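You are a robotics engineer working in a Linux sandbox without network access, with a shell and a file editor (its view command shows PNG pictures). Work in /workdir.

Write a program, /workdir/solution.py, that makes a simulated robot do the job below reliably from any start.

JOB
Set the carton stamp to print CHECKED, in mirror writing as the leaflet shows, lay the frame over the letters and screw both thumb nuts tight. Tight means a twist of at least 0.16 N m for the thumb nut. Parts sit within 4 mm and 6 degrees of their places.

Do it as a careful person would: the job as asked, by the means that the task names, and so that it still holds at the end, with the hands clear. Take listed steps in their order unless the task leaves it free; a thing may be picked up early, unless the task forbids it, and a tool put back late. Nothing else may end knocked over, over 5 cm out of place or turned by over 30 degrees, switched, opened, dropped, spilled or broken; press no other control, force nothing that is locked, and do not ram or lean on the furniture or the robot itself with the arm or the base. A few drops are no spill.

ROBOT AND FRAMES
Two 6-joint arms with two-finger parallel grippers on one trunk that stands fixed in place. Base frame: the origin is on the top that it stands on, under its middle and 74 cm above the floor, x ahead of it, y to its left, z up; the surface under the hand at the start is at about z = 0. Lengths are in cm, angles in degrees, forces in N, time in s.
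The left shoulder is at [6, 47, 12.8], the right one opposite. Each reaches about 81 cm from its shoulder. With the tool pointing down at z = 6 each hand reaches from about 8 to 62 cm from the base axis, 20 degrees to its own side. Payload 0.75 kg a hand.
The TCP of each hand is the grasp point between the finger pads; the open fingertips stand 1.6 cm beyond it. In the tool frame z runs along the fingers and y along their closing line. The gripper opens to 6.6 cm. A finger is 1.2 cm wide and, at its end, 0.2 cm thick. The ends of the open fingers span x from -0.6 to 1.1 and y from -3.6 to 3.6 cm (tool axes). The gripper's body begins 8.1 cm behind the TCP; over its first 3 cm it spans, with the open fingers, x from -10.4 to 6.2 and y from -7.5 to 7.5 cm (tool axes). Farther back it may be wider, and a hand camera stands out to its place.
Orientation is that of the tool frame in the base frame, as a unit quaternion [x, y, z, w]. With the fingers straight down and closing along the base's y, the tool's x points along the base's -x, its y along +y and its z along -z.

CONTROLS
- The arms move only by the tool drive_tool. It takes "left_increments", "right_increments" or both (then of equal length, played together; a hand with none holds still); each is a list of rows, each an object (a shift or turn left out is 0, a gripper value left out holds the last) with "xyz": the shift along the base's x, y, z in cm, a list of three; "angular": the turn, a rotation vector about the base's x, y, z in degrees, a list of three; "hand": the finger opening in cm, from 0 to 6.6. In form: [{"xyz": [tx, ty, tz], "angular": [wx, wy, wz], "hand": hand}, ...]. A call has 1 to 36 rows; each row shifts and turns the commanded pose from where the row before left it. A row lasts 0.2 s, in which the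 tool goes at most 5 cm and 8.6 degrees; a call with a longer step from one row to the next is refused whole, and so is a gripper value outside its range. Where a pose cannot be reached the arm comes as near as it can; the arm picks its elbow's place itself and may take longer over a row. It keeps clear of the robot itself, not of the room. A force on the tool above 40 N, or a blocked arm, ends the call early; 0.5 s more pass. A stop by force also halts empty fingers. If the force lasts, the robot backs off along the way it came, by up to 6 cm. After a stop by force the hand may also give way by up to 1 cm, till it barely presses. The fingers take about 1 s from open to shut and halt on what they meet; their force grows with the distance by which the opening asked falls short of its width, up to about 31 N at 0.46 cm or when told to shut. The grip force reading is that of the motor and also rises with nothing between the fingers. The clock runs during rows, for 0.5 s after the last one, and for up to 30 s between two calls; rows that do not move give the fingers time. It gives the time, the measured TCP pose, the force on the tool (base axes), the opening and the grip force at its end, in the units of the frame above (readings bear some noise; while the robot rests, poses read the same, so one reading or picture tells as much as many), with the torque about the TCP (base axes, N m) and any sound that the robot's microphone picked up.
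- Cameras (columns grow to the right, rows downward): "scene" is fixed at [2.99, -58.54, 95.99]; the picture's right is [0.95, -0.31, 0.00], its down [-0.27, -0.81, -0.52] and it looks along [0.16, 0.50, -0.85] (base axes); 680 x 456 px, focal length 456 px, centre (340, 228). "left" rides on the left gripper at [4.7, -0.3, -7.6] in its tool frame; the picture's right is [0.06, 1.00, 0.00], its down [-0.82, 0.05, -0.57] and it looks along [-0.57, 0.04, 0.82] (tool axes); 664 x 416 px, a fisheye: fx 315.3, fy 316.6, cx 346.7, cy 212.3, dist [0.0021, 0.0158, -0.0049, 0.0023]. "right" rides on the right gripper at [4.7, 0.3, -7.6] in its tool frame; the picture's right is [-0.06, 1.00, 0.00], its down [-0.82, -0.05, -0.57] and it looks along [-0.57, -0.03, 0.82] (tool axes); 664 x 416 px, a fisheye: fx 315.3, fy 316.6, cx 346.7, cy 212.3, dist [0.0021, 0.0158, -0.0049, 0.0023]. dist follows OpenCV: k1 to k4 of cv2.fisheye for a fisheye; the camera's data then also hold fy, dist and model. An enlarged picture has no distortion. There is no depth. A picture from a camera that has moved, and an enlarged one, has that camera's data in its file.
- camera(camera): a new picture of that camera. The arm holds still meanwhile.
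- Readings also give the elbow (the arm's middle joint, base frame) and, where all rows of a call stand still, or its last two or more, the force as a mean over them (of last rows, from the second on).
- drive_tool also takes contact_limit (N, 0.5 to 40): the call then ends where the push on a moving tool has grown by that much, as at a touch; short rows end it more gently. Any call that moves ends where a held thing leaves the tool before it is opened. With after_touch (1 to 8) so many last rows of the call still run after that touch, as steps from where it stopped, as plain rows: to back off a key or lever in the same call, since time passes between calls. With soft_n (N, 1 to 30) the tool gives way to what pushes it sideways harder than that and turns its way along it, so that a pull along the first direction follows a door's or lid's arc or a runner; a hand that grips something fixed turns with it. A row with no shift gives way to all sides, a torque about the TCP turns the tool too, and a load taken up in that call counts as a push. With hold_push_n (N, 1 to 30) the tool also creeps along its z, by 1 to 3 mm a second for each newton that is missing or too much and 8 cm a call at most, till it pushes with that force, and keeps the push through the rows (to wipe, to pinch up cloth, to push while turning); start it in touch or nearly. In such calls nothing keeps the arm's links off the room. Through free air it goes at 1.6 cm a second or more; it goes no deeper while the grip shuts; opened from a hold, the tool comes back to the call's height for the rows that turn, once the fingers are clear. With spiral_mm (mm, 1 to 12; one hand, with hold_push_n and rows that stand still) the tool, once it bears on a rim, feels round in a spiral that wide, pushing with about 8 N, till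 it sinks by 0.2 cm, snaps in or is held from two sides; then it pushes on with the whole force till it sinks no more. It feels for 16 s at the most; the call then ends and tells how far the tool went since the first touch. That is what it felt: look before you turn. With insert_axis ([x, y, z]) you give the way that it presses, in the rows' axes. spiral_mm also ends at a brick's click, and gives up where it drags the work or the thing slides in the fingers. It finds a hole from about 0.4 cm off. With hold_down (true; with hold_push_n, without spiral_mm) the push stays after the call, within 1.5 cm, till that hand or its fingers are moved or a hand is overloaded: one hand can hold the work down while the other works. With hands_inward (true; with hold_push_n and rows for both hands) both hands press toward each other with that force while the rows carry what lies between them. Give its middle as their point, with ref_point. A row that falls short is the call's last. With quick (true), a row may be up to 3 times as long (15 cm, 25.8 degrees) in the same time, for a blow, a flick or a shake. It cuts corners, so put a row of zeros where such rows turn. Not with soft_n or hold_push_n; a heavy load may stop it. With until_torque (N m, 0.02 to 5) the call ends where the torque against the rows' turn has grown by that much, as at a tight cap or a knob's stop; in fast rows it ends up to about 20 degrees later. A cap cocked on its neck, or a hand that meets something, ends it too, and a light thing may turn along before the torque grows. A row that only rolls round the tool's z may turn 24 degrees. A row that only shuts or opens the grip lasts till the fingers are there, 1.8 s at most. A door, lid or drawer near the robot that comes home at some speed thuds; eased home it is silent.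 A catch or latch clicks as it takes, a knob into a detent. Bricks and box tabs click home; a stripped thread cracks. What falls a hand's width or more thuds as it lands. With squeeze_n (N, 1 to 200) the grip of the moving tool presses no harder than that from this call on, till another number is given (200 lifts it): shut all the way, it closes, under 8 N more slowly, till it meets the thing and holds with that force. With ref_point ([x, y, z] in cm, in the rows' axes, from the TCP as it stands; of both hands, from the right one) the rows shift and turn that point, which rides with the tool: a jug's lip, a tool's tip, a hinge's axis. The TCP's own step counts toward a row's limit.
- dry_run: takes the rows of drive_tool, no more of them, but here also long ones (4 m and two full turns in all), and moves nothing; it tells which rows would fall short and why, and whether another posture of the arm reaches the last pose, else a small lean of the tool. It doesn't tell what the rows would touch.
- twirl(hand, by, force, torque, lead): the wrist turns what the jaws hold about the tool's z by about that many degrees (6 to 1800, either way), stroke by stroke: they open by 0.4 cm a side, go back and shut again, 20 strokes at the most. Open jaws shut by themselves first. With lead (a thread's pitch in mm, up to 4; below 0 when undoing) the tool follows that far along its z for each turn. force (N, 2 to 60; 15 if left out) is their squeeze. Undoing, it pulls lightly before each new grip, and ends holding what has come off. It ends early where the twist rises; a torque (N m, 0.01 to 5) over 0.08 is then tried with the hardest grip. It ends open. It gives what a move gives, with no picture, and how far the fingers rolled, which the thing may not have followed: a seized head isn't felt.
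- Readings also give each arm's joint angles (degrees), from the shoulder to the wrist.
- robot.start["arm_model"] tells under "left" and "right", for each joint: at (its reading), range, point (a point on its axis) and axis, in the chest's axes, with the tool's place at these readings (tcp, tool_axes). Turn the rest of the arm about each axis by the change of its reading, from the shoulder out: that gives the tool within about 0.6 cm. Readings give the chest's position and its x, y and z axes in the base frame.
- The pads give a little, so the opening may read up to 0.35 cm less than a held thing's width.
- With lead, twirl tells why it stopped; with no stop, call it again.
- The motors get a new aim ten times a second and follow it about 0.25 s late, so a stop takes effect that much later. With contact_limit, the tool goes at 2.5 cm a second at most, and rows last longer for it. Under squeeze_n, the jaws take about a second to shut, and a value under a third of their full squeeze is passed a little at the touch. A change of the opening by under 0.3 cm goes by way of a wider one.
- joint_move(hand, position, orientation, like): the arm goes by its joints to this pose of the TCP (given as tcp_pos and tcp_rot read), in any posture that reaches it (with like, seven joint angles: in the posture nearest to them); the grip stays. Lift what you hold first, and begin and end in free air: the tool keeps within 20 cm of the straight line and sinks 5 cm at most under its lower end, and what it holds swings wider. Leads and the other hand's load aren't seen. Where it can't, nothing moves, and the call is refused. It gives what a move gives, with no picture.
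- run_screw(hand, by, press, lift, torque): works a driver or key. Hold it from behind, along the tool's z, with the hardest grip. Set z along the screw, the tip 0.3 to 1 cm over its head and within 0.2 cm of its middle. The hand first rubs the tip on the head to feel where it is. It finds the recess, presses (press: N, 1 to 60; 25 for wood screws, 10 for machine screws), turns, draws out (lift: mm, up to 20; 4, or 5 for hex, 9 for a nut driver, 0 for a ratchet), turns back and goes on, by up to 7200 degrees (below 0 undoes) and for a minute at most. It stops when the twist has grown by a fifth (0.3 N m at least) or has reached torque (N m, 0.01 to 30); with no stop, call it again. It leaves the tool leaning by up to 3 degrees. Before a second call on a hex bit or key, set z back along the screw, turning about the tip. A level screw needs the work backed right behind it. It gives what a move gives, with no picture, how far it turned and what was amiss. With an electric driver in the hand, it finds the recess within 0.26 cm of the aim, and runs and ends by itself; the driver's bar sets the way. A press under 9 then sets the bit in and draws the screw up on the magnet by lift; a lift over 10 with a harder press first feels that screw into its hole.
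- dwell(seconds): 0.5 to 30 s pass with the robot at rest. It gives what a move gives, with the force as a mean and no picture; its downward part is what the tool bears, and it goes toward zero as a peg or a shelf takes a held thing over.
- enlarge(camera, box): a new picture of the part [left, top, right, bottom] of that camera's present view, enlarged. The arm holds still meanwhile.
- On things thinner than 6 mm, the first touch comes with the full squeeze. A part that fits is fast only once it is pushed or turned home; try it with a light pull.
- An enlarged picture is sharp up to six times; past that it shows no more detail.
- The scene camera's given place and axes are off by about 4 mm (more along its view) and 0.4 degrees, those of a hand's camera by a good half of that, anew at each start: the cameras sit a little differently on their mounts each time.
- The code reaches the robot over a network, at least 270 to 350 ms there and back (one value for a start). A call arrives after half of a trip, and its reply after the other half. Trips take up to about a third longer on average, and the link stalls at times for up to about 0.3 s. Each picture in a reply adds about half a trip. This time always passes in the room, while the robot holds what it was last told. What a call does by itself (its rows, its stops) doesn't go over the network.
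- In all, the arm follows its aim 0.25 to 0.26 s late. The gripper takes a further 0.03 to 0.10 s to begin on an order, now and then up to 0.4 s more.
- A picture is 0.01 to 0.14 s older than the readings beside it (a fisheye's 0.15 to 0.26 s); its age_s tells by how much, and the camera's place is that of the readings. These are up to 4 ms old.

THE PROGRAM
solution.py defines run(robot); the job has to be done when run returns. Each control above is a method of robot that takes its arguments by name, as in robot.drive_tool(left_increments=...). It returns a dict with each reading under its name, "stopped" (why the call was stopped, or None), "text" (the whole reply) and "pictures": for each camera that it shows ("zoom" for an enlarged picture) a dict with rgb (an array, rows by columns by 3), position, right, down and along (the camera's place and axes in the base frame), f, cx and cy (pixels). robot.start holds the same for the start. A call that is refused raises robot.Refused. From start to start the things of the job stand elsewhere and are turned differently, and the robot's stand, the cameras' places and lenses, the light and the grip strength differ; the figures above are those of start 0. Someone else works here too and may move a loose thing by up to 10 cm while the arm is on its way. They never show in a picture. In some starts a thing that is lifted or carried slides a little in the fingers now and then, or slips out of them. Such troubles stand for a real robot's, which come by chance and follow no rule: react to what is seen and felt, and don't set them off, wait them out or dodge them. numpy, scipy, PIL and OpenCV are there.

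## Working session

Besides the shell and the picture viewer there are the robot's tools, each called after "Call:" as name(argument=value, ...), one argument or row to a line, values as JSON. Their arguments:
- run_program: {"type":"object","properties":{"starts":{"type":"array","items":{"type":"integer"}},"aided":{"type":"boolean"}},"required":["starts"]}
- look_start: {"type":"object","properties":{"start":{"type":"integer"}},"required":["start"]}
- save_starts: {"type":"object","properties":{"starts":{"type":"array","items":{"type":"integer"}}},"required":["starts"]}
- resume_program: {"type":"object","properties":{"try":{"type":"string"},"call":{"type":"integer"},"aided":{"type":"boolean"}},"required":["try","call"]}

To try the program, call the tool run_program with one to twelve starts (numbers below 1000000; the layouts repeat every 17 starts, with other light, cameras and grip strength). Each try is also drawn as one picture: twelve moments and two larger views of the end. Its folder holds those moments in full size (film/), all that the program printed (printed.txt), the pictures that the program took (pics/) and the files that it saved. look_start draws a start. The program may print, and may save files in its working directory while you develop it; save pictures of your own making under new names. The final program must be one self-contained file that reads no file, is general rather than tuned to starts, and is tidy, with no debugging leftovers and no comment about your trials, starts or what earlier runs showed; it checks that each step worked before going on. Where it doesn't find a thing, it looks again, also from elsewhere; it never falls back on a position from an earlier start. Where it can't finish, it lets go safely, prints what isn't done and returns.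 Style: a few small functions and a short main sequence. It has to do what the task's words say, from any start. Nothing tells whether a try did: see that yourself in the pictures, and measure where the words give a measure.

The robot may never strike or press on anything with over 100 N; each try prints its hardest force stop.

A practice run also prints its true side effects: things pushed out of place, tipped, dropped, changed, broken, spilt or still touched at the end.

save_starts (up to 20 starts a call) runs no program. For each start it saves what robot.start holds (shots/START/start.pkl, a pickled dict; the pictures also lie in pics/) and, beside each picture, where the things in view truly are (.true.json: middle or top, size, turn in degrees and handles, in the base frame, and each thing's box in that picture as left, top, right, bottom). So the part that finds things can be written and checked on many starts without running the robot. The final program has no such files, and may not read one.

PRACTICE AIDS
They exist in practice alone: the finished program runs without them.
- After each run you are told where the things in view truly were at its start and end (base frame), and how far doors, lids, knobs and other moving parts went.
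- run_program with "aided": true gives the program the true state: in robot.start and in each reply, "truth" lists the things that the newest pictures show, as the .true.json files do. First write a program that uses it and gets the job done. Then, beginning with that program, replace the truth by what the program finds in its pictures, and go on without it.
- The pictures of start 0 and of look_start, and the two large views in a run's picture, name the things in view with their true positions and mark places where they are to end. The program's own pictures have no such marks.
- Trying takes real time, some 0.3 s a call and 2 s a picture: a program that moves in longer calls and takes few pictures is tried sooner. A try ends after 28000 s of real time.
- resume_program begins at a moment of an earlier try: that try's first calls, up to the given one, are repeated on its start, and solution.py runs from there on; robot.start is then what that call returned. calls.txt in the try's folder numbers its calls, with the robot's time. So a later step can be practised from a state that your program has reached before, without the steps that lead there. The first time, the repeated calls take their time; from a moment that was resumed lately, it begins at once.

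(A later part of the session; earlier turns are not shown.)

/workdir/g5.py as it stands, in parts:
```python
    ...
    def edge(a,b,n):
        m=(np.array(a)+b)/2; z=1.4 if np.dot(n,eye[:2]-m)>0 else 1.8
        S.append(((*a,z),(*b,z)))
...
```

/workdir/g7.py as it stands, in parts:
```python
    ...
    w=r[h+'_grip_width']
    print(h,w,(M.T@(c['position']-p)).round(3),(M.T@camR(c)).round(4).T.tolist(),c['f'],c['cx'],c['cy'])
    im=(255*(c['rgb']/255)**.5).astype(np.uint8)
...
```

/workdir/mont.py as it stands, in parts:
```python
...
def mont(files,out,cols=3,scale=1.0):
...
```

View /workdir/v/a.png

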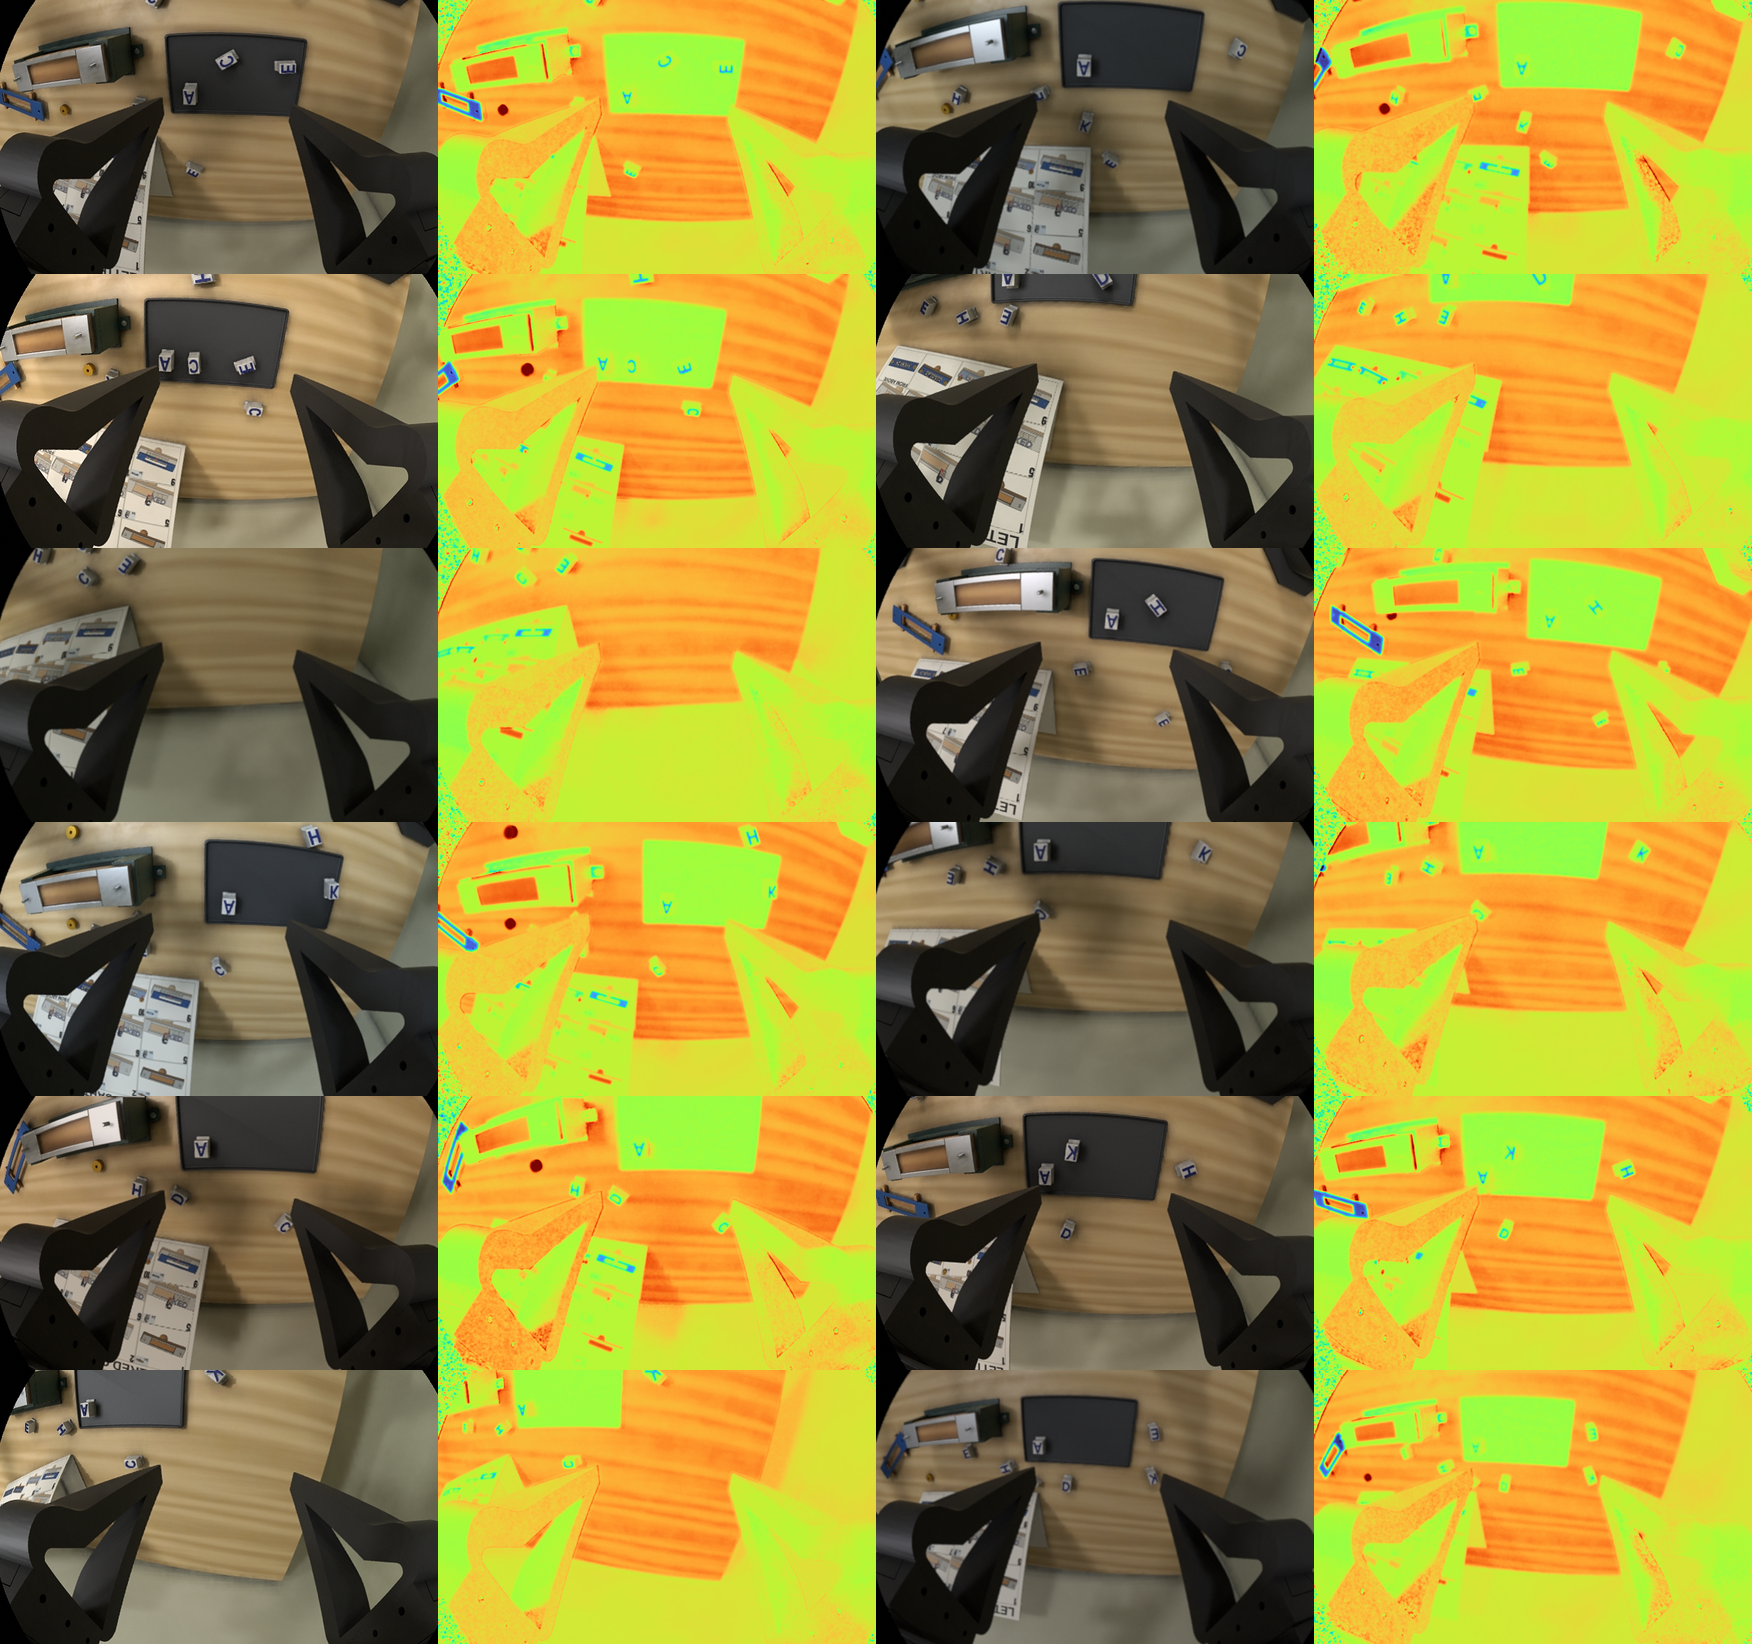

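```bash
mkdir -p /workdir/src && cd /workdir && cat > src/a_geometry.py <<'E'
"""Set the carton stamp to print CHECKED, lay the frame over the letters and screw both thumb nuts tight.

Lengths are in cm and angles in degrees. A pose is a 4 x 4 matrix; a small motion is a 6-vector (shift, turn).
The arm's readings are off by some degrees, so each fit is made by measuring both parts with the hand camera.
"""
import itertools

import cv2
import numpy as np
from scipy.spatial.transform import Rotation

inv = np.linalg.inv
norm = np.linalg.norm


class Trouble(Exception):
    """A step has not worked."""


# ------------------------------------------------------------------ geometry

def pose(at=(0, 0, 0), turn=(0, 0, 0)):
    T = np.eye(4)
    T[:3, :3] = cv2.Rodrigues(np.radians(np.array(turn, float)))[0]
    T[:3, 3] = at
    return T


def nudge(T, motion):
    """T shifted, and turned about its own origin, in the base's axes."""
    out = pose(T[:3, 3] + motion[:3], motion[3:])
    out[:3, :3] = out[:3, :3] @ T[:3, :3]
    return out


def gap(A, B):
    """The motion that takes A to B."""
    return np.r_[B[:3, 3] - A[:3, 3], Rotation.from_matrix(B[:3, :3] @ A[:3, :3].T).as_rotvec(degrees=True)]


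def raised(T, height):
    return pose((0, 0, height)) @ T


def apply(T, points):
    return points @ T[:3, :3].T + T[:3, 3]


def unit(v):
    return v / (norm(v, axis=-1, keepdims=True) + 1e-12)


def tipping(a, b):
    """The shortest turn that takes the direction a to b."""
    axis = np.cross(a, b)
    return unit(axis) * np.degrees(np.arctan2(norm(axis), np.dot(a, b)))


def grid(*axes):
    return np.array(list(itertools.product(*axes)), float)


def box(x, y):
    return [(x, y), (-x, y), (-x, -y), (x, -y)]


def ring(radius, x=0.0, corners=16):
    return [(x + radius * np.cos(a), radius * np.sin(a)) for a in np.arange(corners) * 2 * np.pi / corners]


def mirrored(half):
    return half + [(x, -y) for x, y in half[::-1] if y]


E
cat > src/b_shapes.py <<'E'
# ------------------------------------------------------------------ what the things look like

BLUE, WHITE, GOLD, DARK, WOOD = range(5)
UP = np.array([0.0, 0.0, 1.0])


class Shape:
    """Coloured prisms (colour, z0, z1, outline, *holes) inside a box of the given half sizes."""
    CELL = 0.04

    def __init__(self, name, half, step, *prisms):
        self.name, self.half, self.solids, edges = name, np.array(half, float), [], []
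        for colour, z0, z1, *rings in prisms:
            rings = [np.array(r, np.float32) for r in rings]
            mask = np.zeros(np.int32(2 * self.half[1::-1] / self.CELL) + 9, np.uint8)
            cv2.fillPoly(mask, [np.int32(16 * self.cells(r)) for r in rings], 1, shift=4)
            self.solids.append((colour, z0, z1, mask))
            for k, r in enumerate(rings):
                r = r if (cv2.contourArea(r, True) > 0) == (k == 0) else r[::-1]
                sides = unit(np.cross(np.c_[np.roll(r, -1, 0) - r, 0 * r[:, 0]], UP))
                for a, b, side, before in zip(r, np.roll(r, -1, 0), sides, np.roll(sides, 1, 0)):
                    for p, q, other in (((*a, z1), (*b, z1), UP), ((*a, z0), (*b, z0), -UP), ((*a, z0), (*a, z1), before)):
                        p, q = np.array(p), np.array(q)
                        count = round(norm(q - p) / step + 0.2)
                        edges += [(*(p + (q - p) * (i + 0.5) / count), *unit(q - p), *side, *other, colour) for i in range(count)]
        edges = np.array(edges)
        self.points, self.along, self.face1, self.face2 = np.split(edges[:, :12], 4, 1)
        self.colours = edges[:, 12].astype(int)
        self.corners = grid(*[(-h, h) for h in self.half])

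    def cells(self, points):
        return (points[..., :2] + self.half[:2]) / self.CELL + 4

    def outline(self, T, eye, most=2000):
        """Points where a colour of the shape ends as seen from eye, their outward normals and the colour."""
        rays = unit(self.points - apply(inv(T), eye))
        keep = np.flatnonzero((rays * self.face1).sum(1) * (rays * self.face2).sum(1) < 0)
        keep = keep[::len(keep) // most + 1]
        points, rays, colours = self.points[keep], rays[keep], self.colours[keep]
        normals = unit(np.cross(rays, self.along[keep]))
        normals *= np.sign((normals * (self.face1 + self.face2)[keep]).sum(1))[:, None]
        depths = np.arange(-3, 3, 0.1)
        beside = (points + 0.07 * normals)[:, None] + depths[:, None] * rays[:, None]
        column, row = np.moveaxis(np.rint(self.cells(beside)).astype(int), -1, 0)
        seen = np.ones(len(keep), bool)
        for colour, z0, z1, mask in self.solids:
            hit = (mask[row.clip(0, len(mask) - 1), column.clip(0, mask.shape[1] - 1)] > 0)
            hit &= (z0 < beside[..., 2]) & (beside[..., 2] < z1)
            seen &= ~(hit & ((depths < -0.15) | (colours == colour)[:, None])).any(1)
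        return apply(T, points[seen]), normals[seen] @ T[:3, :3].T, colours[seen]


def letter_block(name, half_width, *glyph):
    return Shape(name, (half_width, 1.8, 1.335), 0.1, (WHITE, -1.335, -0.835, box(half_width, 1.8)),
                 (WHITE, -0.835, 1.015, box(half_width, 1.39)), (BLUE, 1.015, 1.335, *glyph))


BLOCKS = {b.name: b for b in (
    letter_block("D", 0.985, mirrored([(0.8, 1.14), (0.2, 1.14), (-0.15, 1.08), (-0.45, 0.92), (-0.67, 0.66), (-0.8, 0.35), (-0.84, 0)]),
                 mirrored([(0.4, 0.77), (0.15, 0.76), (-0.05, 0.72), (-0.25, 0.58), (-0.39, 0.33), (-0.44, 0)])),
    letter_block("E", 0.815, [(0.66, 1.14), (-0.64, 1.14), (-0.64, 0.77), (0.31, 0.77), (0.31, 0.21), (-0.56, 0.21), (-0.56, -0.16),
                              (0.31, -0.16), (0.31, -0.77), (-0.68, -0.77), (-0.68, -1.14), (0.66, -1.14)]),
    letter_block("K", 0.94, [(0.77, 1.14), (0.43, 1.14), (0.43, 0.12), (-0.31, 1.14), (-0.72, 1.14), (-0.03, 0.17), (-0.77, -1.14),
                             (-0.35, -1.14), (0.2, -0.08), (0.43, -0.28), (0.43, -1.14), (0.77, -1.14)]),
    letter_block("C", 0.89, [(-0.72, 0.55), (-0.6, 0.86), (-0.35, 1.08), (-0.05, 1.14), (0.27, 1.06), (0.53, 0.81), (0.68, 0.43), (0.73, 0),
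                             (0.68, -0.43), (0.53, -0.81), (0.27, -1.06), (-0.05, -1.14), (-0.35, -1.07), (-0.58, -0.83), (-0.73, -0.47),
                             (-0.46, -0.32), (-0.3, -0.64), (-0.05, -0.77), (0.2, -0.66), (0.35, -0.36), (0.39, 0), (0.35, 0.37),
                             (0.2, 0.67), (-0.05, 0.79), (-0.3, 0.69), (-0.44, 0.44)]),
    letter_block("H", 1.01, [(0.87, 1.14), (0.45, 1.14), (0.45, 0.23), (-0.45, 0.23), (-0.45, 1.14), (-0.87, 1.14), (-0.87, -1.14),
                             (-0.45, -1.14), (-0.45, -0.16), (0.45, -0.16), (0.45, -1.14), (0.87, -1.14)]),
    letter_block("A", 1.055, [(0.22, 1.14), (-0.22, 1.14), (-0.91, -1.14), (-0.55, -1.14), (-0.39, -0.56), (0.39, -0.56), (0.55, -1.14), (0.91, -1.14)],
                 [(0, 0.75), (-0.28, -0.2), (0.28, -0.2)]))}
NUT = Shape("nut", (1.25, 1.25, 0.6), 0.1, (GOLD, -0.6, 0.6, ring(1.24, corners=32)))
FRAME = Shape("frame", (11.2, 2.6, 0.2), 0.15, (BLUE, -0.2, 0.2, box(11.2, 2.6), box(6.65, 1.53), ring(0.35, 9.95), ring(0.35, -9.95)))
STAMP = Shape("stamp", (11.5, 2.8, 0.05), 0.15, (WHITE, -0.06, -0.02, box(11.5, 2.8), box(6.55, 1.89)))
LEAFLET = Shape("leaflet", (21, 14.85, 0.1), 1.0, (WHITE, -0.05, 0.05, box(21, 14.85)))


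E
cat > src/c_view.py <<'E'
# ------------------------------------------------------------------ pictures

def ramp(value, zero, one):
    return np.clip((value - zero) / (one - zero), 0, 1)


def camera_pose(picture):
    T = pose(picture["position"])
    T[:3, :3] = Rotation.from_matrix(np.stack([picture[k] for k in ("right", "down", "along")], 1)).as_matrix()
    return T


def tones(rgb):
    """How much redder than blue each pixel is, and how bright."""
    smooth = cv2.GaussianBlur(rgb.astype(np.float32), (0, 0), 0.8) + 4
    return np.log(smooth[..., 0] / smooth[..., 2]), smooth.mean(-1)


def table_tone(rgb):
    warmth, light = tones(rgb)
    lit = light > 0.6 * np.percentile(light, 85)
    wood = lit & (abs(warmth - np.percentile(warmth[lit], 80)) < 0.15)
    return np.median(warmth[wood]), np.median(light[wood])


class View:
    """A picture split into the things' colours, and the pose of its camera. Hidden pixels are NaN."""

    def __init__(self, picture, camera, table):
        self.lens, self.camera = picture, camera
        warmth, light = tones(picture["rgb"])
        warmth, light = warmth - table[0], light / table[1]
        pale = ramp(warmth, -0.08, -0.36)
        self.maps = np.float32([ramp(warmth, -0.52, -1.0) * ramp(light, 0.08, 0.15), pale * ramp(light, 0.2, 0.7),
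                                ramp(warmth, 0.35, 0.8), ramp(light, 0.55, 0.25), (1 - pale) * ramp(light, 0.2, 0.35)])

    @property
    def eye(self):
        return self.camera[:3, 3]

    def project(self, points):
        x, y, z = np.moveaxis(np.float32(apply(inv(self.camera), points)), -1, 0)
        if self.lens.get("model") == "fisheye":
            r = np.hypot(x, y) + 1e-9
            angle = np.arctan2(r, z)
            scale = angle * np.polyval([*self.lens["dist"][::-1], 1], np.minimum(angle * angle, 2)) / r
        else:
            scale = 1 / np.maximum(z, 0.5)
        return np.float32(np.stack([x * scale * self.lens["f"] + self.lens["cx"] - 0.5,
                                    y * scale * self.lens.get("fy", self.lens["f"]) + self.lens["cy"] - 0.5], -1))

    def hide(self, points):
        mask = np.zeros(self.maps.shape[1:], np.uint8)
        cv2.fillConvexPoly(mask, cv2.convexHull(np.int32(self.project(points))), 1)
        self.maps[:, mask > 0] = np.nan

    def read(self, points, colours):
        """The share of its colour at each row of points."""
        pixels, values = self.project(points), np.zeros(points.shape[:2], np.float32)
        for colour in set(colours):
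            values[colours == colour] = cv2.remap(self.maps[colour], pixels[colours == colour], None, cv2.INTER_LINEAR, borderValue=np.nan)
        return values


def search(views, shape, poses, reach, step):
    """Slide each pose over the table; gives (contrast along the outline, pose) at the best shift of each."""
    shifts = grid(*[np.arange(-reach, reach + step / 2, step)] * 2, [0])
    found = []
    for T in poses:
        total, seen, count = 0, 0, 0
        for view in views:
            points, normals, colours = shape.outline(T, view.eye, 150)
            inner, outer = (view.read((points + side * 0.7 * step * normals)[:, None] + shifts, colours) for side in (-1, 1))
            total, seen, count = total + np.nansum(inner - outer, 0), seen + np.isfinite(inner - outer).sum(0), len(points)
        score = total / (0.6 * seen + 0.4 * np.maximum(seen, count))
        found.append((score.max(), pose(shifts[score.argmax()]) @ T))
    return sorted(found, key=lambda f: -f[0])


def edge_offsets(view, points, normals, colours, reach):
    """How far outside each point its colour ends, the size of a pixel there, and the edge's strength (NaN if hidden)."""
    pixel = norm(points - view.eye, axis=1) / view.lens["f"]
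    step = np.maximum(reach / 10, 0.6 * pixel)
    ticks = np.arange(-12.5, 13)
    profile = view.read(points[:, None] + (ticks * step[:, None])[..., None] * normals[:, None], colours)
    fall = np.nan_to_num(profile[:, :-1] - profile[:, 1:]).clip(0)
    windows = np.lib.stride_tricks.sliding_window_view(fall, 5, 1)
    best = (windows @ [1, 2, 3, 2, 1] * np.exp(-(np.arange(-10, 11) / 11) ** 2)).argmax(1)
    window = windows[np.arange(len(points)), best]
    offsets = (best - 10 + window @ np.arange(-2, 3) / (window.sum(1) + 1e-6)) * step
    return offsets, pixel, window.sum(1) + 0 * profile[:, 9:17].sum(1)


def fit(view, shape, start, expected, doubt, reach):
    """Pull the shape's outline onto the picture's edges, against the covariance doubt of the expected pose.

    Gives the pose, its covariance and, for each visible point of the outline, whether it lies on an edge."""
    T, prior = start, inv(doubt)
    for reach in reach * np.array([1, 0.7, 0.5, 0.35, 0.25, 0.15, 0.1]):
        points, normals, colours = shape.outline(T, view.eye)
        offsets, pixel, strength = edge_offsets(view, points, normals, colours, reach)
        noise = 0.015 + 0.8 * pixel
        slopes = np.c_[normals, np.radians(np.cross(points - T[:3, 3], normals))]
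        motion, error = np.zeros(6), gap(T, expected)
        for width in (0.6, 0.3, 0.2, 0.15):
            misses = (offsets - slopes @ motion) / np.maximum(width * reach, noise)
            weights = np.nan_to_num(ramp(strength, 0.08, 0.35)) / (1 + misses ** 2) ** 1.5 / noise ** 2 * min(1, 60 / len(points))
            covariance = inv(prior + slopes.T * weights @ slopes)
            motion = covariance @ (prior @ error + slopes.T * weights @ offsets)
        T = nudge(T, motion)
    seen = np.isfinite(strength)
    return T, covariance, ((strength > 0.12) & (abs(offsets) < 2 * noise))[seen], colours[seen]


E
cat > viz.py <<'E'
import numpy as np, cv2
def overlay(view,items,scale=1,gain=1.3):
    im=np.clip(view.lens['rgb'].astype(np.float32)*gain,0,255).astype(np.uint8)
    hid=np.isnan(view.maps[0]); im[hid]=im[hid]//2+np.uint8([60,0,60])
    if scale!=1: im=cv2.resize(im,None,fx=scale,fy=scale,interpolation=cv2.INTER_CUBIC if scale>1 else cv2.INTER_AREA)
    for shape,T,col in items:
        P,N,C=shape.outline(T,view.eye)
        for u in (view.project(P)+.5)*scale-.5:
            if abs(u).max()<3000: cv2.circle(im,(int(u[0]*16),int(u[1]*16)),14,col,-1,cv2.LINE_AA,4)
    return im
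def label(im,t):
    for k,l in enumerate(t.split('\n')):
        cv2.putText(im,l,(3,13+14*k),0,.42,(0,0,0),3); cv2.putText(im,l,(3,13+14*k),0,.42,(255,255,0),1)
    return im
E
cat > t3.py <<'E'
exec(''.join(open('src/'+f).read() for f in ('a_geometry.py','b_shapes.py','c_view.py')))
import pickle,time
from viz import *; from mont import mont
st,L=pickle.load(open('runs/004_start10/log.pkl','rb'))
tone={h:table_tone(st['pictures'][h]['rgb']) for h in ('left','right')}; print(tone)
out=[];res=[]
for i,e in enumerate(L):
    if e[0]=='zoom' and 'block' in e[2]:
        p=e[3]['pictures']['zoom']; v=View(p,camera_pose(p),tone[e[1]])
        b=v.maps[BLUE]>.5; yy,xx=np.nonzero(b[100:-100,100:-100]); u=np.array([xx.mean(),yy.mean()])+100
        ray=v.camera[:3,:3]@[(u[0]-p['cx'])/p['f'],(u[1]-p['cy'])/p['f'],1]; z=3.0 if 'a block' in e[2] else 2.6
        c=v.eye+ray*(z-v.eye[2])/ray[2]; c[2]-=1.3
        t=time.time(); R=[]
        for n,s in BLOCKS.items():
            f=search([v],s,[pose(c,(0,0,a)) for a in range(0,360,10)],.6,.15)
            sc,T=f[0]
            T2,C,ok,col=fit(v,s,T,T,np.diag(np.square([1,1,1,5,5,15])),.35)
            R.append((ok[col==BLUE].mean(),n,sc,T2,ok[col==WHITE].mean(),C))
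        R.sort(key=lambda r:-r[0]); r=R[0]
        print(i,e[2],' '.join('%s %.2f/%.2f/%.2f'%(r[1],r[2],r[0],r[4]) for r in R),'%.1fs'%(time.time()-t),tipping(UP,r[3][:3,2]).round(1),np.sqrt(np.diag(r[5])).round(2))
        out.append(overlay(v,[(BLOCKS[r[1]],r[3],(255,0,0))],.6)); res.append((p,tone[e[1]],r[1],r[3]))
mont(out,'v/a.png',4,1); pickle.dump(res,open('blk0.pkl','wb'))
E
python3 t3.py
```

```text
{'left': (np.float32(0.49110848), np.float32(139.24165)), 'right': (np.float32(0.39026392), np.float32(157.75699))}
4 letter d block D 0.69/0.95/0.96 C 0.67/0.56/0.86 H 0.51/0.38/0.75 K 0.56/0.34/0.79 E 0.55/0.31/0.84 A 0.38/0.17/0.72 0.6s [ 1.  -3.6  0. ] [0.01 0.01 0.05 0.32 0.34 0.35]
7 letter d block D 0.56/0.82/0.98 C 0.57/0.50/0.85 K 0.43/0.37/0.98 H 0.43/0.36/0.99 E 0.44/0.34/0.77 A 0.31/0.11/0.90 0.6s [ 1. -7.  0.] [0.02 0.   0.05 0.26 0.46 0.3 ]
10 letter d block D 0.64/0.76/0.63 C 0.53/0.58/0.71 K 0.35/0.42/0.67 E 0.39/0.33/0.61 H 0.33/0.25/0.64 A 0.28/0.19/0.63 0.6s [ 2.7 -4.5  0. ] [0.01 0.03 0.05 0.64 0.38 0.45]
15 letter k block K 0.72/1.00/0.96 E 0.47/0.42/0.73 H 0.55/0.38/0.88 D 0.56/0.32/0.89 A 0.32/0.11/0.88 C 0.43/0.07/0.82 0.6s [ 5.1 -0.7  0. ] [0.01 0.01 0.05 0.32 0.32 0.27]
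18 letter k block K 0.66/1.00/1.00 E 0.36/0.43/0.72 D 0.41/0.31/0.87 H 0.42/0.27/0.75 A 0.35/0.15/0.82 C 0.38/0.03/0.99 0.6s [ 4.2 -1.8  0. ] [0.02 0.01 0.04 0.28 0.36 0.29]
21 letter k block K 0.62/1.00/0.86 E 0.40/0.50/0.61 D 0.40/0.27/0.83 H 0.38/0.22/0.79 A 0.30/0.19/0.70 C 0.35/0.18/0.69 0.6s [ 3.4 -0.7  0. ] [0.01 0.02 0.05 0.45 0.39 0.31]
26 letter e block E 0.61/1.00/0.99 C 0.49/0.27/0.96 D 0.38/0.26/0.80 K 0.39/0.18/0.73 H 0.36/0.16/0.71 A 0.33/0.12/0.70 0.6s [ 3.  -3.2  0. ] [0.01 0.01 0.06 0.32 0.27 0.23]
29 letter e block E 0.63/0.99/0.99 D 0.40/0.43/0.67 A 0.34/0.41/0.25 H 0.36/0.35/0.72 K 0.38/0.29/0.68 C 0.42/0.18/0.92 0.6s [ 2.4 -3.8  0. ] [0.02 0.   0.04 0.25 0.35 0.29]
32 letter e block E 0.52/0.94/0.70 K 0.33/0.46/0.62 D 0.34/0.42/0.44 H 0.32/0.40/0.47 A 0.24/0.39/0.13 C 0.35/0.29/0.61 0.6s [ 0.4 -1.9  0. ] [0.01 0.02 0.05 0.45 0.4  0.38]
37 letter h block H 0.49/0.95/0.88 E 0.36/0.49/0.48 A 0.29/0.39/0.13 D 0.37/0.34/0.85 K 0.42/0.31/0.74 C 0.30/0.18/0.61 0.6s [-0.2 -5.1  0. ] [0.02 0.02 0.05 0.57 0.42 0.31]
40 letter h block H 0.60/0.93/0.71 K 0.48/0.48/0.64 E 0.41/0.43/0.52 D 0.42/0.40/0.81 A 0.39/0.24/0.86 C 0.40/0.12/0.61 0.5s [ 3.2 -3.8  0. ] [0.04 0.02 0.04 0.44 0.36 0.39]
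45 letter c block C 0.93/0.90/0.95 E 0.63/0.33/0.93 D 0.66/0.33/0.72 K 0.52/0.13/0.75 A 0.48/0.11/0.64 H 0.35/0.06/0.69 0.6s [-3.   2.3  0. ] [0.01 0.01 0.05 0.33 0.34 0.33]
48 letter c block C 0.79/0.72/0.91 D 0.51/0.31/0.73 E 0.47/0.30/0.73 K 0.43/0.17/0.87 H 0.27/0.14/0.81 A 0.34/0.13/0.59 0.6s [-3.1 -1.1  0. ] [0.02 0.01 0.05 0.34 0.4  0.33]
53 letter a block A 0.56/0.85/0.72 C 0.32/0.22/0.76 H 0.28/0.16/0.73 K 0.35/0.13/0.70 D 0.29/0.12/0.58 E 0.29/0.11/0.82 0.6s [-6.4 -1.   0. ] [0.03 0.02 0.07 0.34 0.63 0.33]
56 letter a block A 0.60/0.94/0.61 C 0.32/0.25/0.71 H 0.36/0.20/0.56 K 0.37/0.14/0.69 E 0.24/0.13/0.63 D 0.40/0.12/0.63 0.6s [-5.7 -1.1  0. ] [0.06 0.02 0.06 0.43 0.87 0.4 ]
59 letter a block E 0.30/0.86/0.71 C 0.25/0.42/0.52 D 0.26/0.36/0.26 H 0.17/0.30/0.33 A 0.22/0.27/0.38 K 0.24/0.22/0.38 0.5s [ 3.2  1.9 -0. ] [0.06 0.02 0.08 0.59 0.6  0.69]
```

View /workdir/v/a.png

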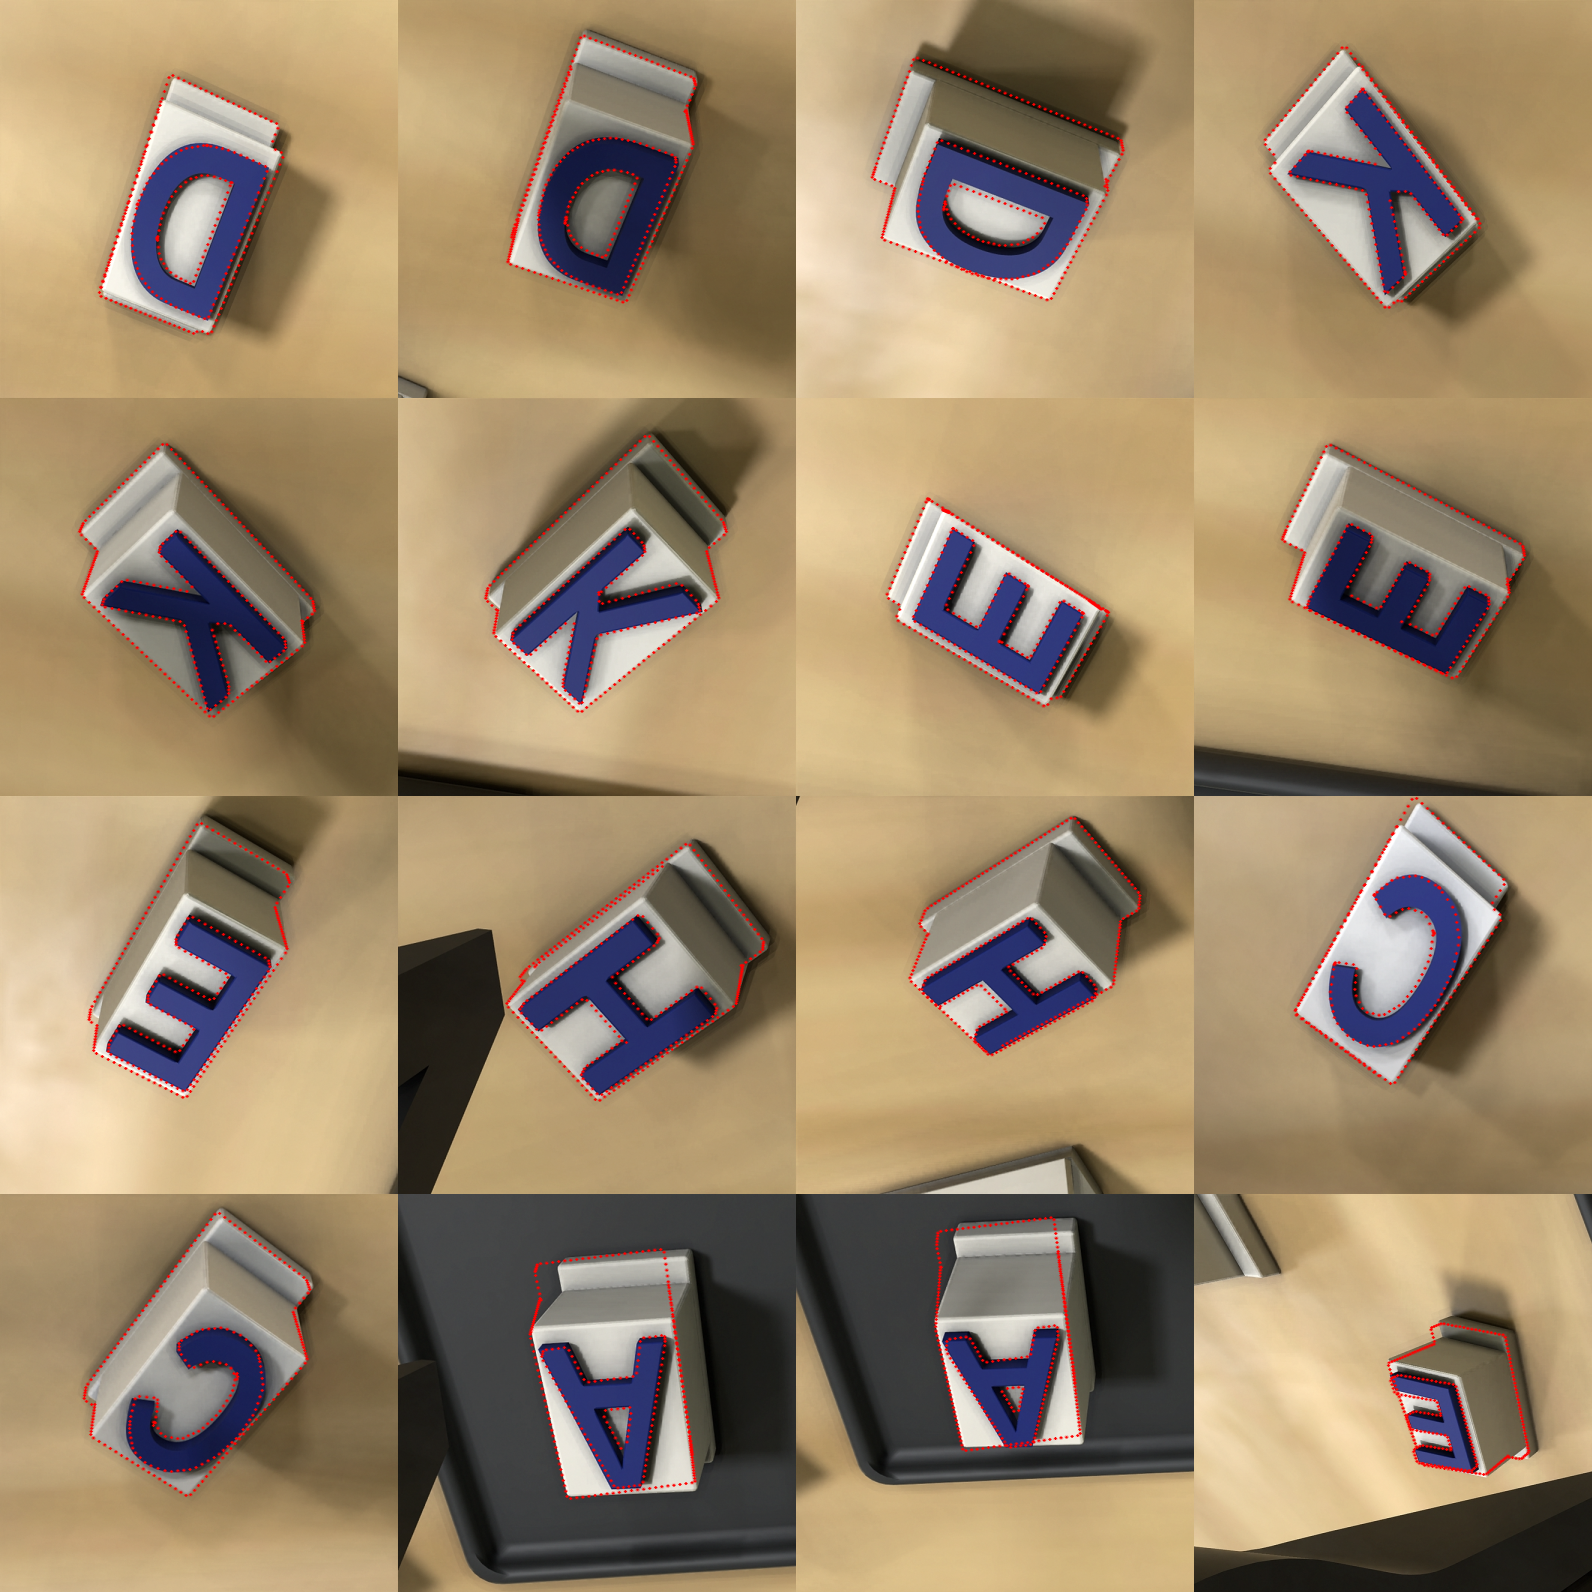

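```bash
cd /workdir && python3 - <<'E'
import re
s=open('src/b_shapes.py').read()
s=s.replace("BLUE, WHITE, GOLD, DARK, WOOD = range(5)","BLUE, WHITE, GOLD, WOOD, DARK, CREASE = range(6)")
old=s[s.index("    def outline("):s.index("def letter_block")]
new='''    def outline(self, T, eye, most=2000, creases=False):
        """Points where a colour of the shape ends as seen from eye, their outward normals and the colour.

        With creases, all visible edges of the white parts are given instead of their outline."""
        rays = unit(self.points - apply(inv(T), eye))
        facing = np.array([(rays * face).sum(1) < 0 for face in (self.face1, self.face2)]).sum(0)
        colours = np.where(creases & (self.colours == WHITE), CREASE, self.colours)
        keep = np.flatnonzero((facing == 1) | (facing == 2) & (colours == CREASE))
        keep = keep[::len(keep) // most + 1]
        points, rays, colours = self.points[keep], rays[keep], colours[keep]
        normals = unit(np.cross(rays, self.along[keep]))
        outward = (self.face1 + self.face2)[keep]
        normals *= np.copysign(1, (normals * outward).sum(1))[:, None]
        depths = np.arange(-3, 3, 0.1)
        beside = (points + 0.07 * np.where((colours == CREASE)[:, None], outward, normals))[:, None] + depths[:, None] * rays[:, None]
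        column, row = np.moveaxis(np.rint(self.cells(beside)).astype(int), -1, 0)
        seen = np.ones(len(keep), bool)
        for colour, z0, z1, mask in self.solids:
            hit = mask[row.clip(0, len(mask) - 1), column.clip(0, mask.shape[1] - 1)] > 0
            hit &= (z0 < beside[..., 2]) & (beside[..., 2] < z1)
            seen &= ~(hit & ((depths < -0.15) | (colours == colour)[:, None])).any(1)
        return apply(T, points[seen]), normals[seen] @ T[:3, :3].T, colours[seen]


'''
s=s.replace(old,new); open('src/b_shapes.py','w').write(s)
s=open('src/c_view.py').read()
s=s.replace("ramp(warmth, 0.35, 0.8), ramp(light, 0.55, 0.25), (1 - pale) * ramp(light, 0.2, 0.35)])","ramp(warmth, 0.35, 0.8), (1 - pale) * ramp(light, 0.2, 0.35), ramp(light, 0.55, 0.25),\n                                np.log(light + 0.2)])")
s=s.replace("    fall = np.nan_to_num(profile[:, :-1] - profile[:, 1:]).clip(0)\n","    fall = np.nan_to_num(profile[:, :-1] - profile[:, 1:])\n    fall = np.where((colours == CREASE)[:, None], abs(fall), fall.clip(0))\n")
s=s.replace("""    for reach in reach * np.array([1, 0.7, 0.5, 0.35, 0.25, 0.15, 0.1]):
        points, normals, colours = shape.outline(T, view.eye)
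""","""    for k, reach in enumerate(reach * np.array([1, 0.7, 0.5, 0.7, 0.5, 0.35, 0.25, 0.15])):
        points, normals, colours = shape.outline(T, view.eye, creases=k > 2 and shape.name in BLOCKS)
        if k <= 2 and (colours == BLUE).sum() > 60:
            points, normals, colours = (a[colours == BLUE] for a in (points, normals, colours))
""")
open('src/c_view.py','w').write(s)
s=open('viz.py').read().replace("shape.outline(T,view.eye)","shape.outline(T,view.eye,creases=len(shape.name)==1)"); open('viz.py','w').write(s)
s=open('t3.py').read().replace("col==WHITE","col!=BLUE"); open('t3.py','w').write(s)
E
python3 t3.py | cut -c1-60,125-
```

```text
{'left': (np.float32(0.49110848), np.float32(139.24165)), 'r
4 letter d block D 0.69/0.90/0.95 C 0.67/0.64/0.75 H 0.51/0.[ 1.  -3.6  0. ] [0.01 0.01 0.05 0.34 0.37 0.36]
7 letter d block D 0.56/0.84/0.85 C 0.57/0.50/0.67 H 0.43/0.[ 1.7 -4.8  0. ] [0.03 0.01 0.06 0.33 0.58 0.34]
10 letter d block D 0.64/0.77/0.81 C 0.53/0.60/0.49 K 0.35/0 [ 1.8 -4.3  0. ] [0.01 0.02 0.07 0.44 0.37 0.39]
15 letter k block K 0.72/1.00/0.85 H 0.55/0.47/0.76 E 0.47/0 [ 3.8  0.5 -0. ] [0.01 0.01 0.05 0.34 0.35 0.29]
18 letter k block K 0.66/1.00/0.71 H 0.42/0.49/0.47 E 0.36/0 [ 4.3 -1.8  0. ] [0.03 0.01 0.06 0.37 0.45 0.34]
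21 letter k block K 0.62/1.00/0.80 A 0.30/0.50/0.24 E 0.40/0 [ 4.5 -1.8  0. ] [0.01 0.02 0.06 0.41 0.34 0.34]
26 letter e block E 0.61/1.00/0.98 D 0.38/0.38/0.82 C 0.49/0 [ 3.1 -3.5  0. ] [0.01 0.01 0.06 0.36 0.28 0.24]
29 letter e block E 0.63/0.99/0.59 A 0.34/0.38/0.21 H 0.36/0 [ 4.8  0.6 -0. ] [0.03 0.01 0.06 0.38 0.61 0.44]
32 letter e block E 0.52/0.95/0.60 D 0.34/0.43/0.30 A 0.24/0 [ 2.8 -3.5  0. ] [0.01 0.02 0.06 0.47 0.43 0.37]
37 letter h block H 0.49/0.94/0.81 E 0.36/0.46/0.57 A 0.29/0 [ 3.8 -3.6  0. ] [0.02 0.01 0.05 0.46 0.45 0.31]
40 letter h block H 0.60/0.93/0.76 E 0.41/0.53/0.44 K 0.48/0 [ 3.5 -3.9  0. ] [0.04 0.02 0.05 0.42 0.48 0.43]
45 letter c block C 0.93/0.93/0.95 D 0.66/0.40/0.76 E 0.63/0 [-3.3  2.1  0. ] [0.01 0.01 0.06 0.36 0.39 0.28]
48 letter c block C 0.79/0.73/0.56 D 0.51/0.39/0.39 E 0.47/0 [-1.3  0.   0. ] [0.03 0.01 0.07 0.39 0.54 0.43]
53 letter a block A 0.56/0.98/0.83 E 0.29/0.29/0.26 K 0.35/0 [ 4.  -3.8  0. ] [0.02 0.01 0.05 0.31 0.4  0.28]
56 letter a block A 0.60/0.99/0.82 H 0.36/0.37/0.45 E 0.24/0 [ 3.5 -4.3  0. ] [0.03 0.01 0.04 0.31 0.51 0.29]
59 letter a block E 0.30/0.90/0.76 D 0.26/0.47/0.34 C 0.25/0 [ 4.  -5.5  0. ] [0.05 0.01 0.06 0.59 0.68 0.7 ]
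```

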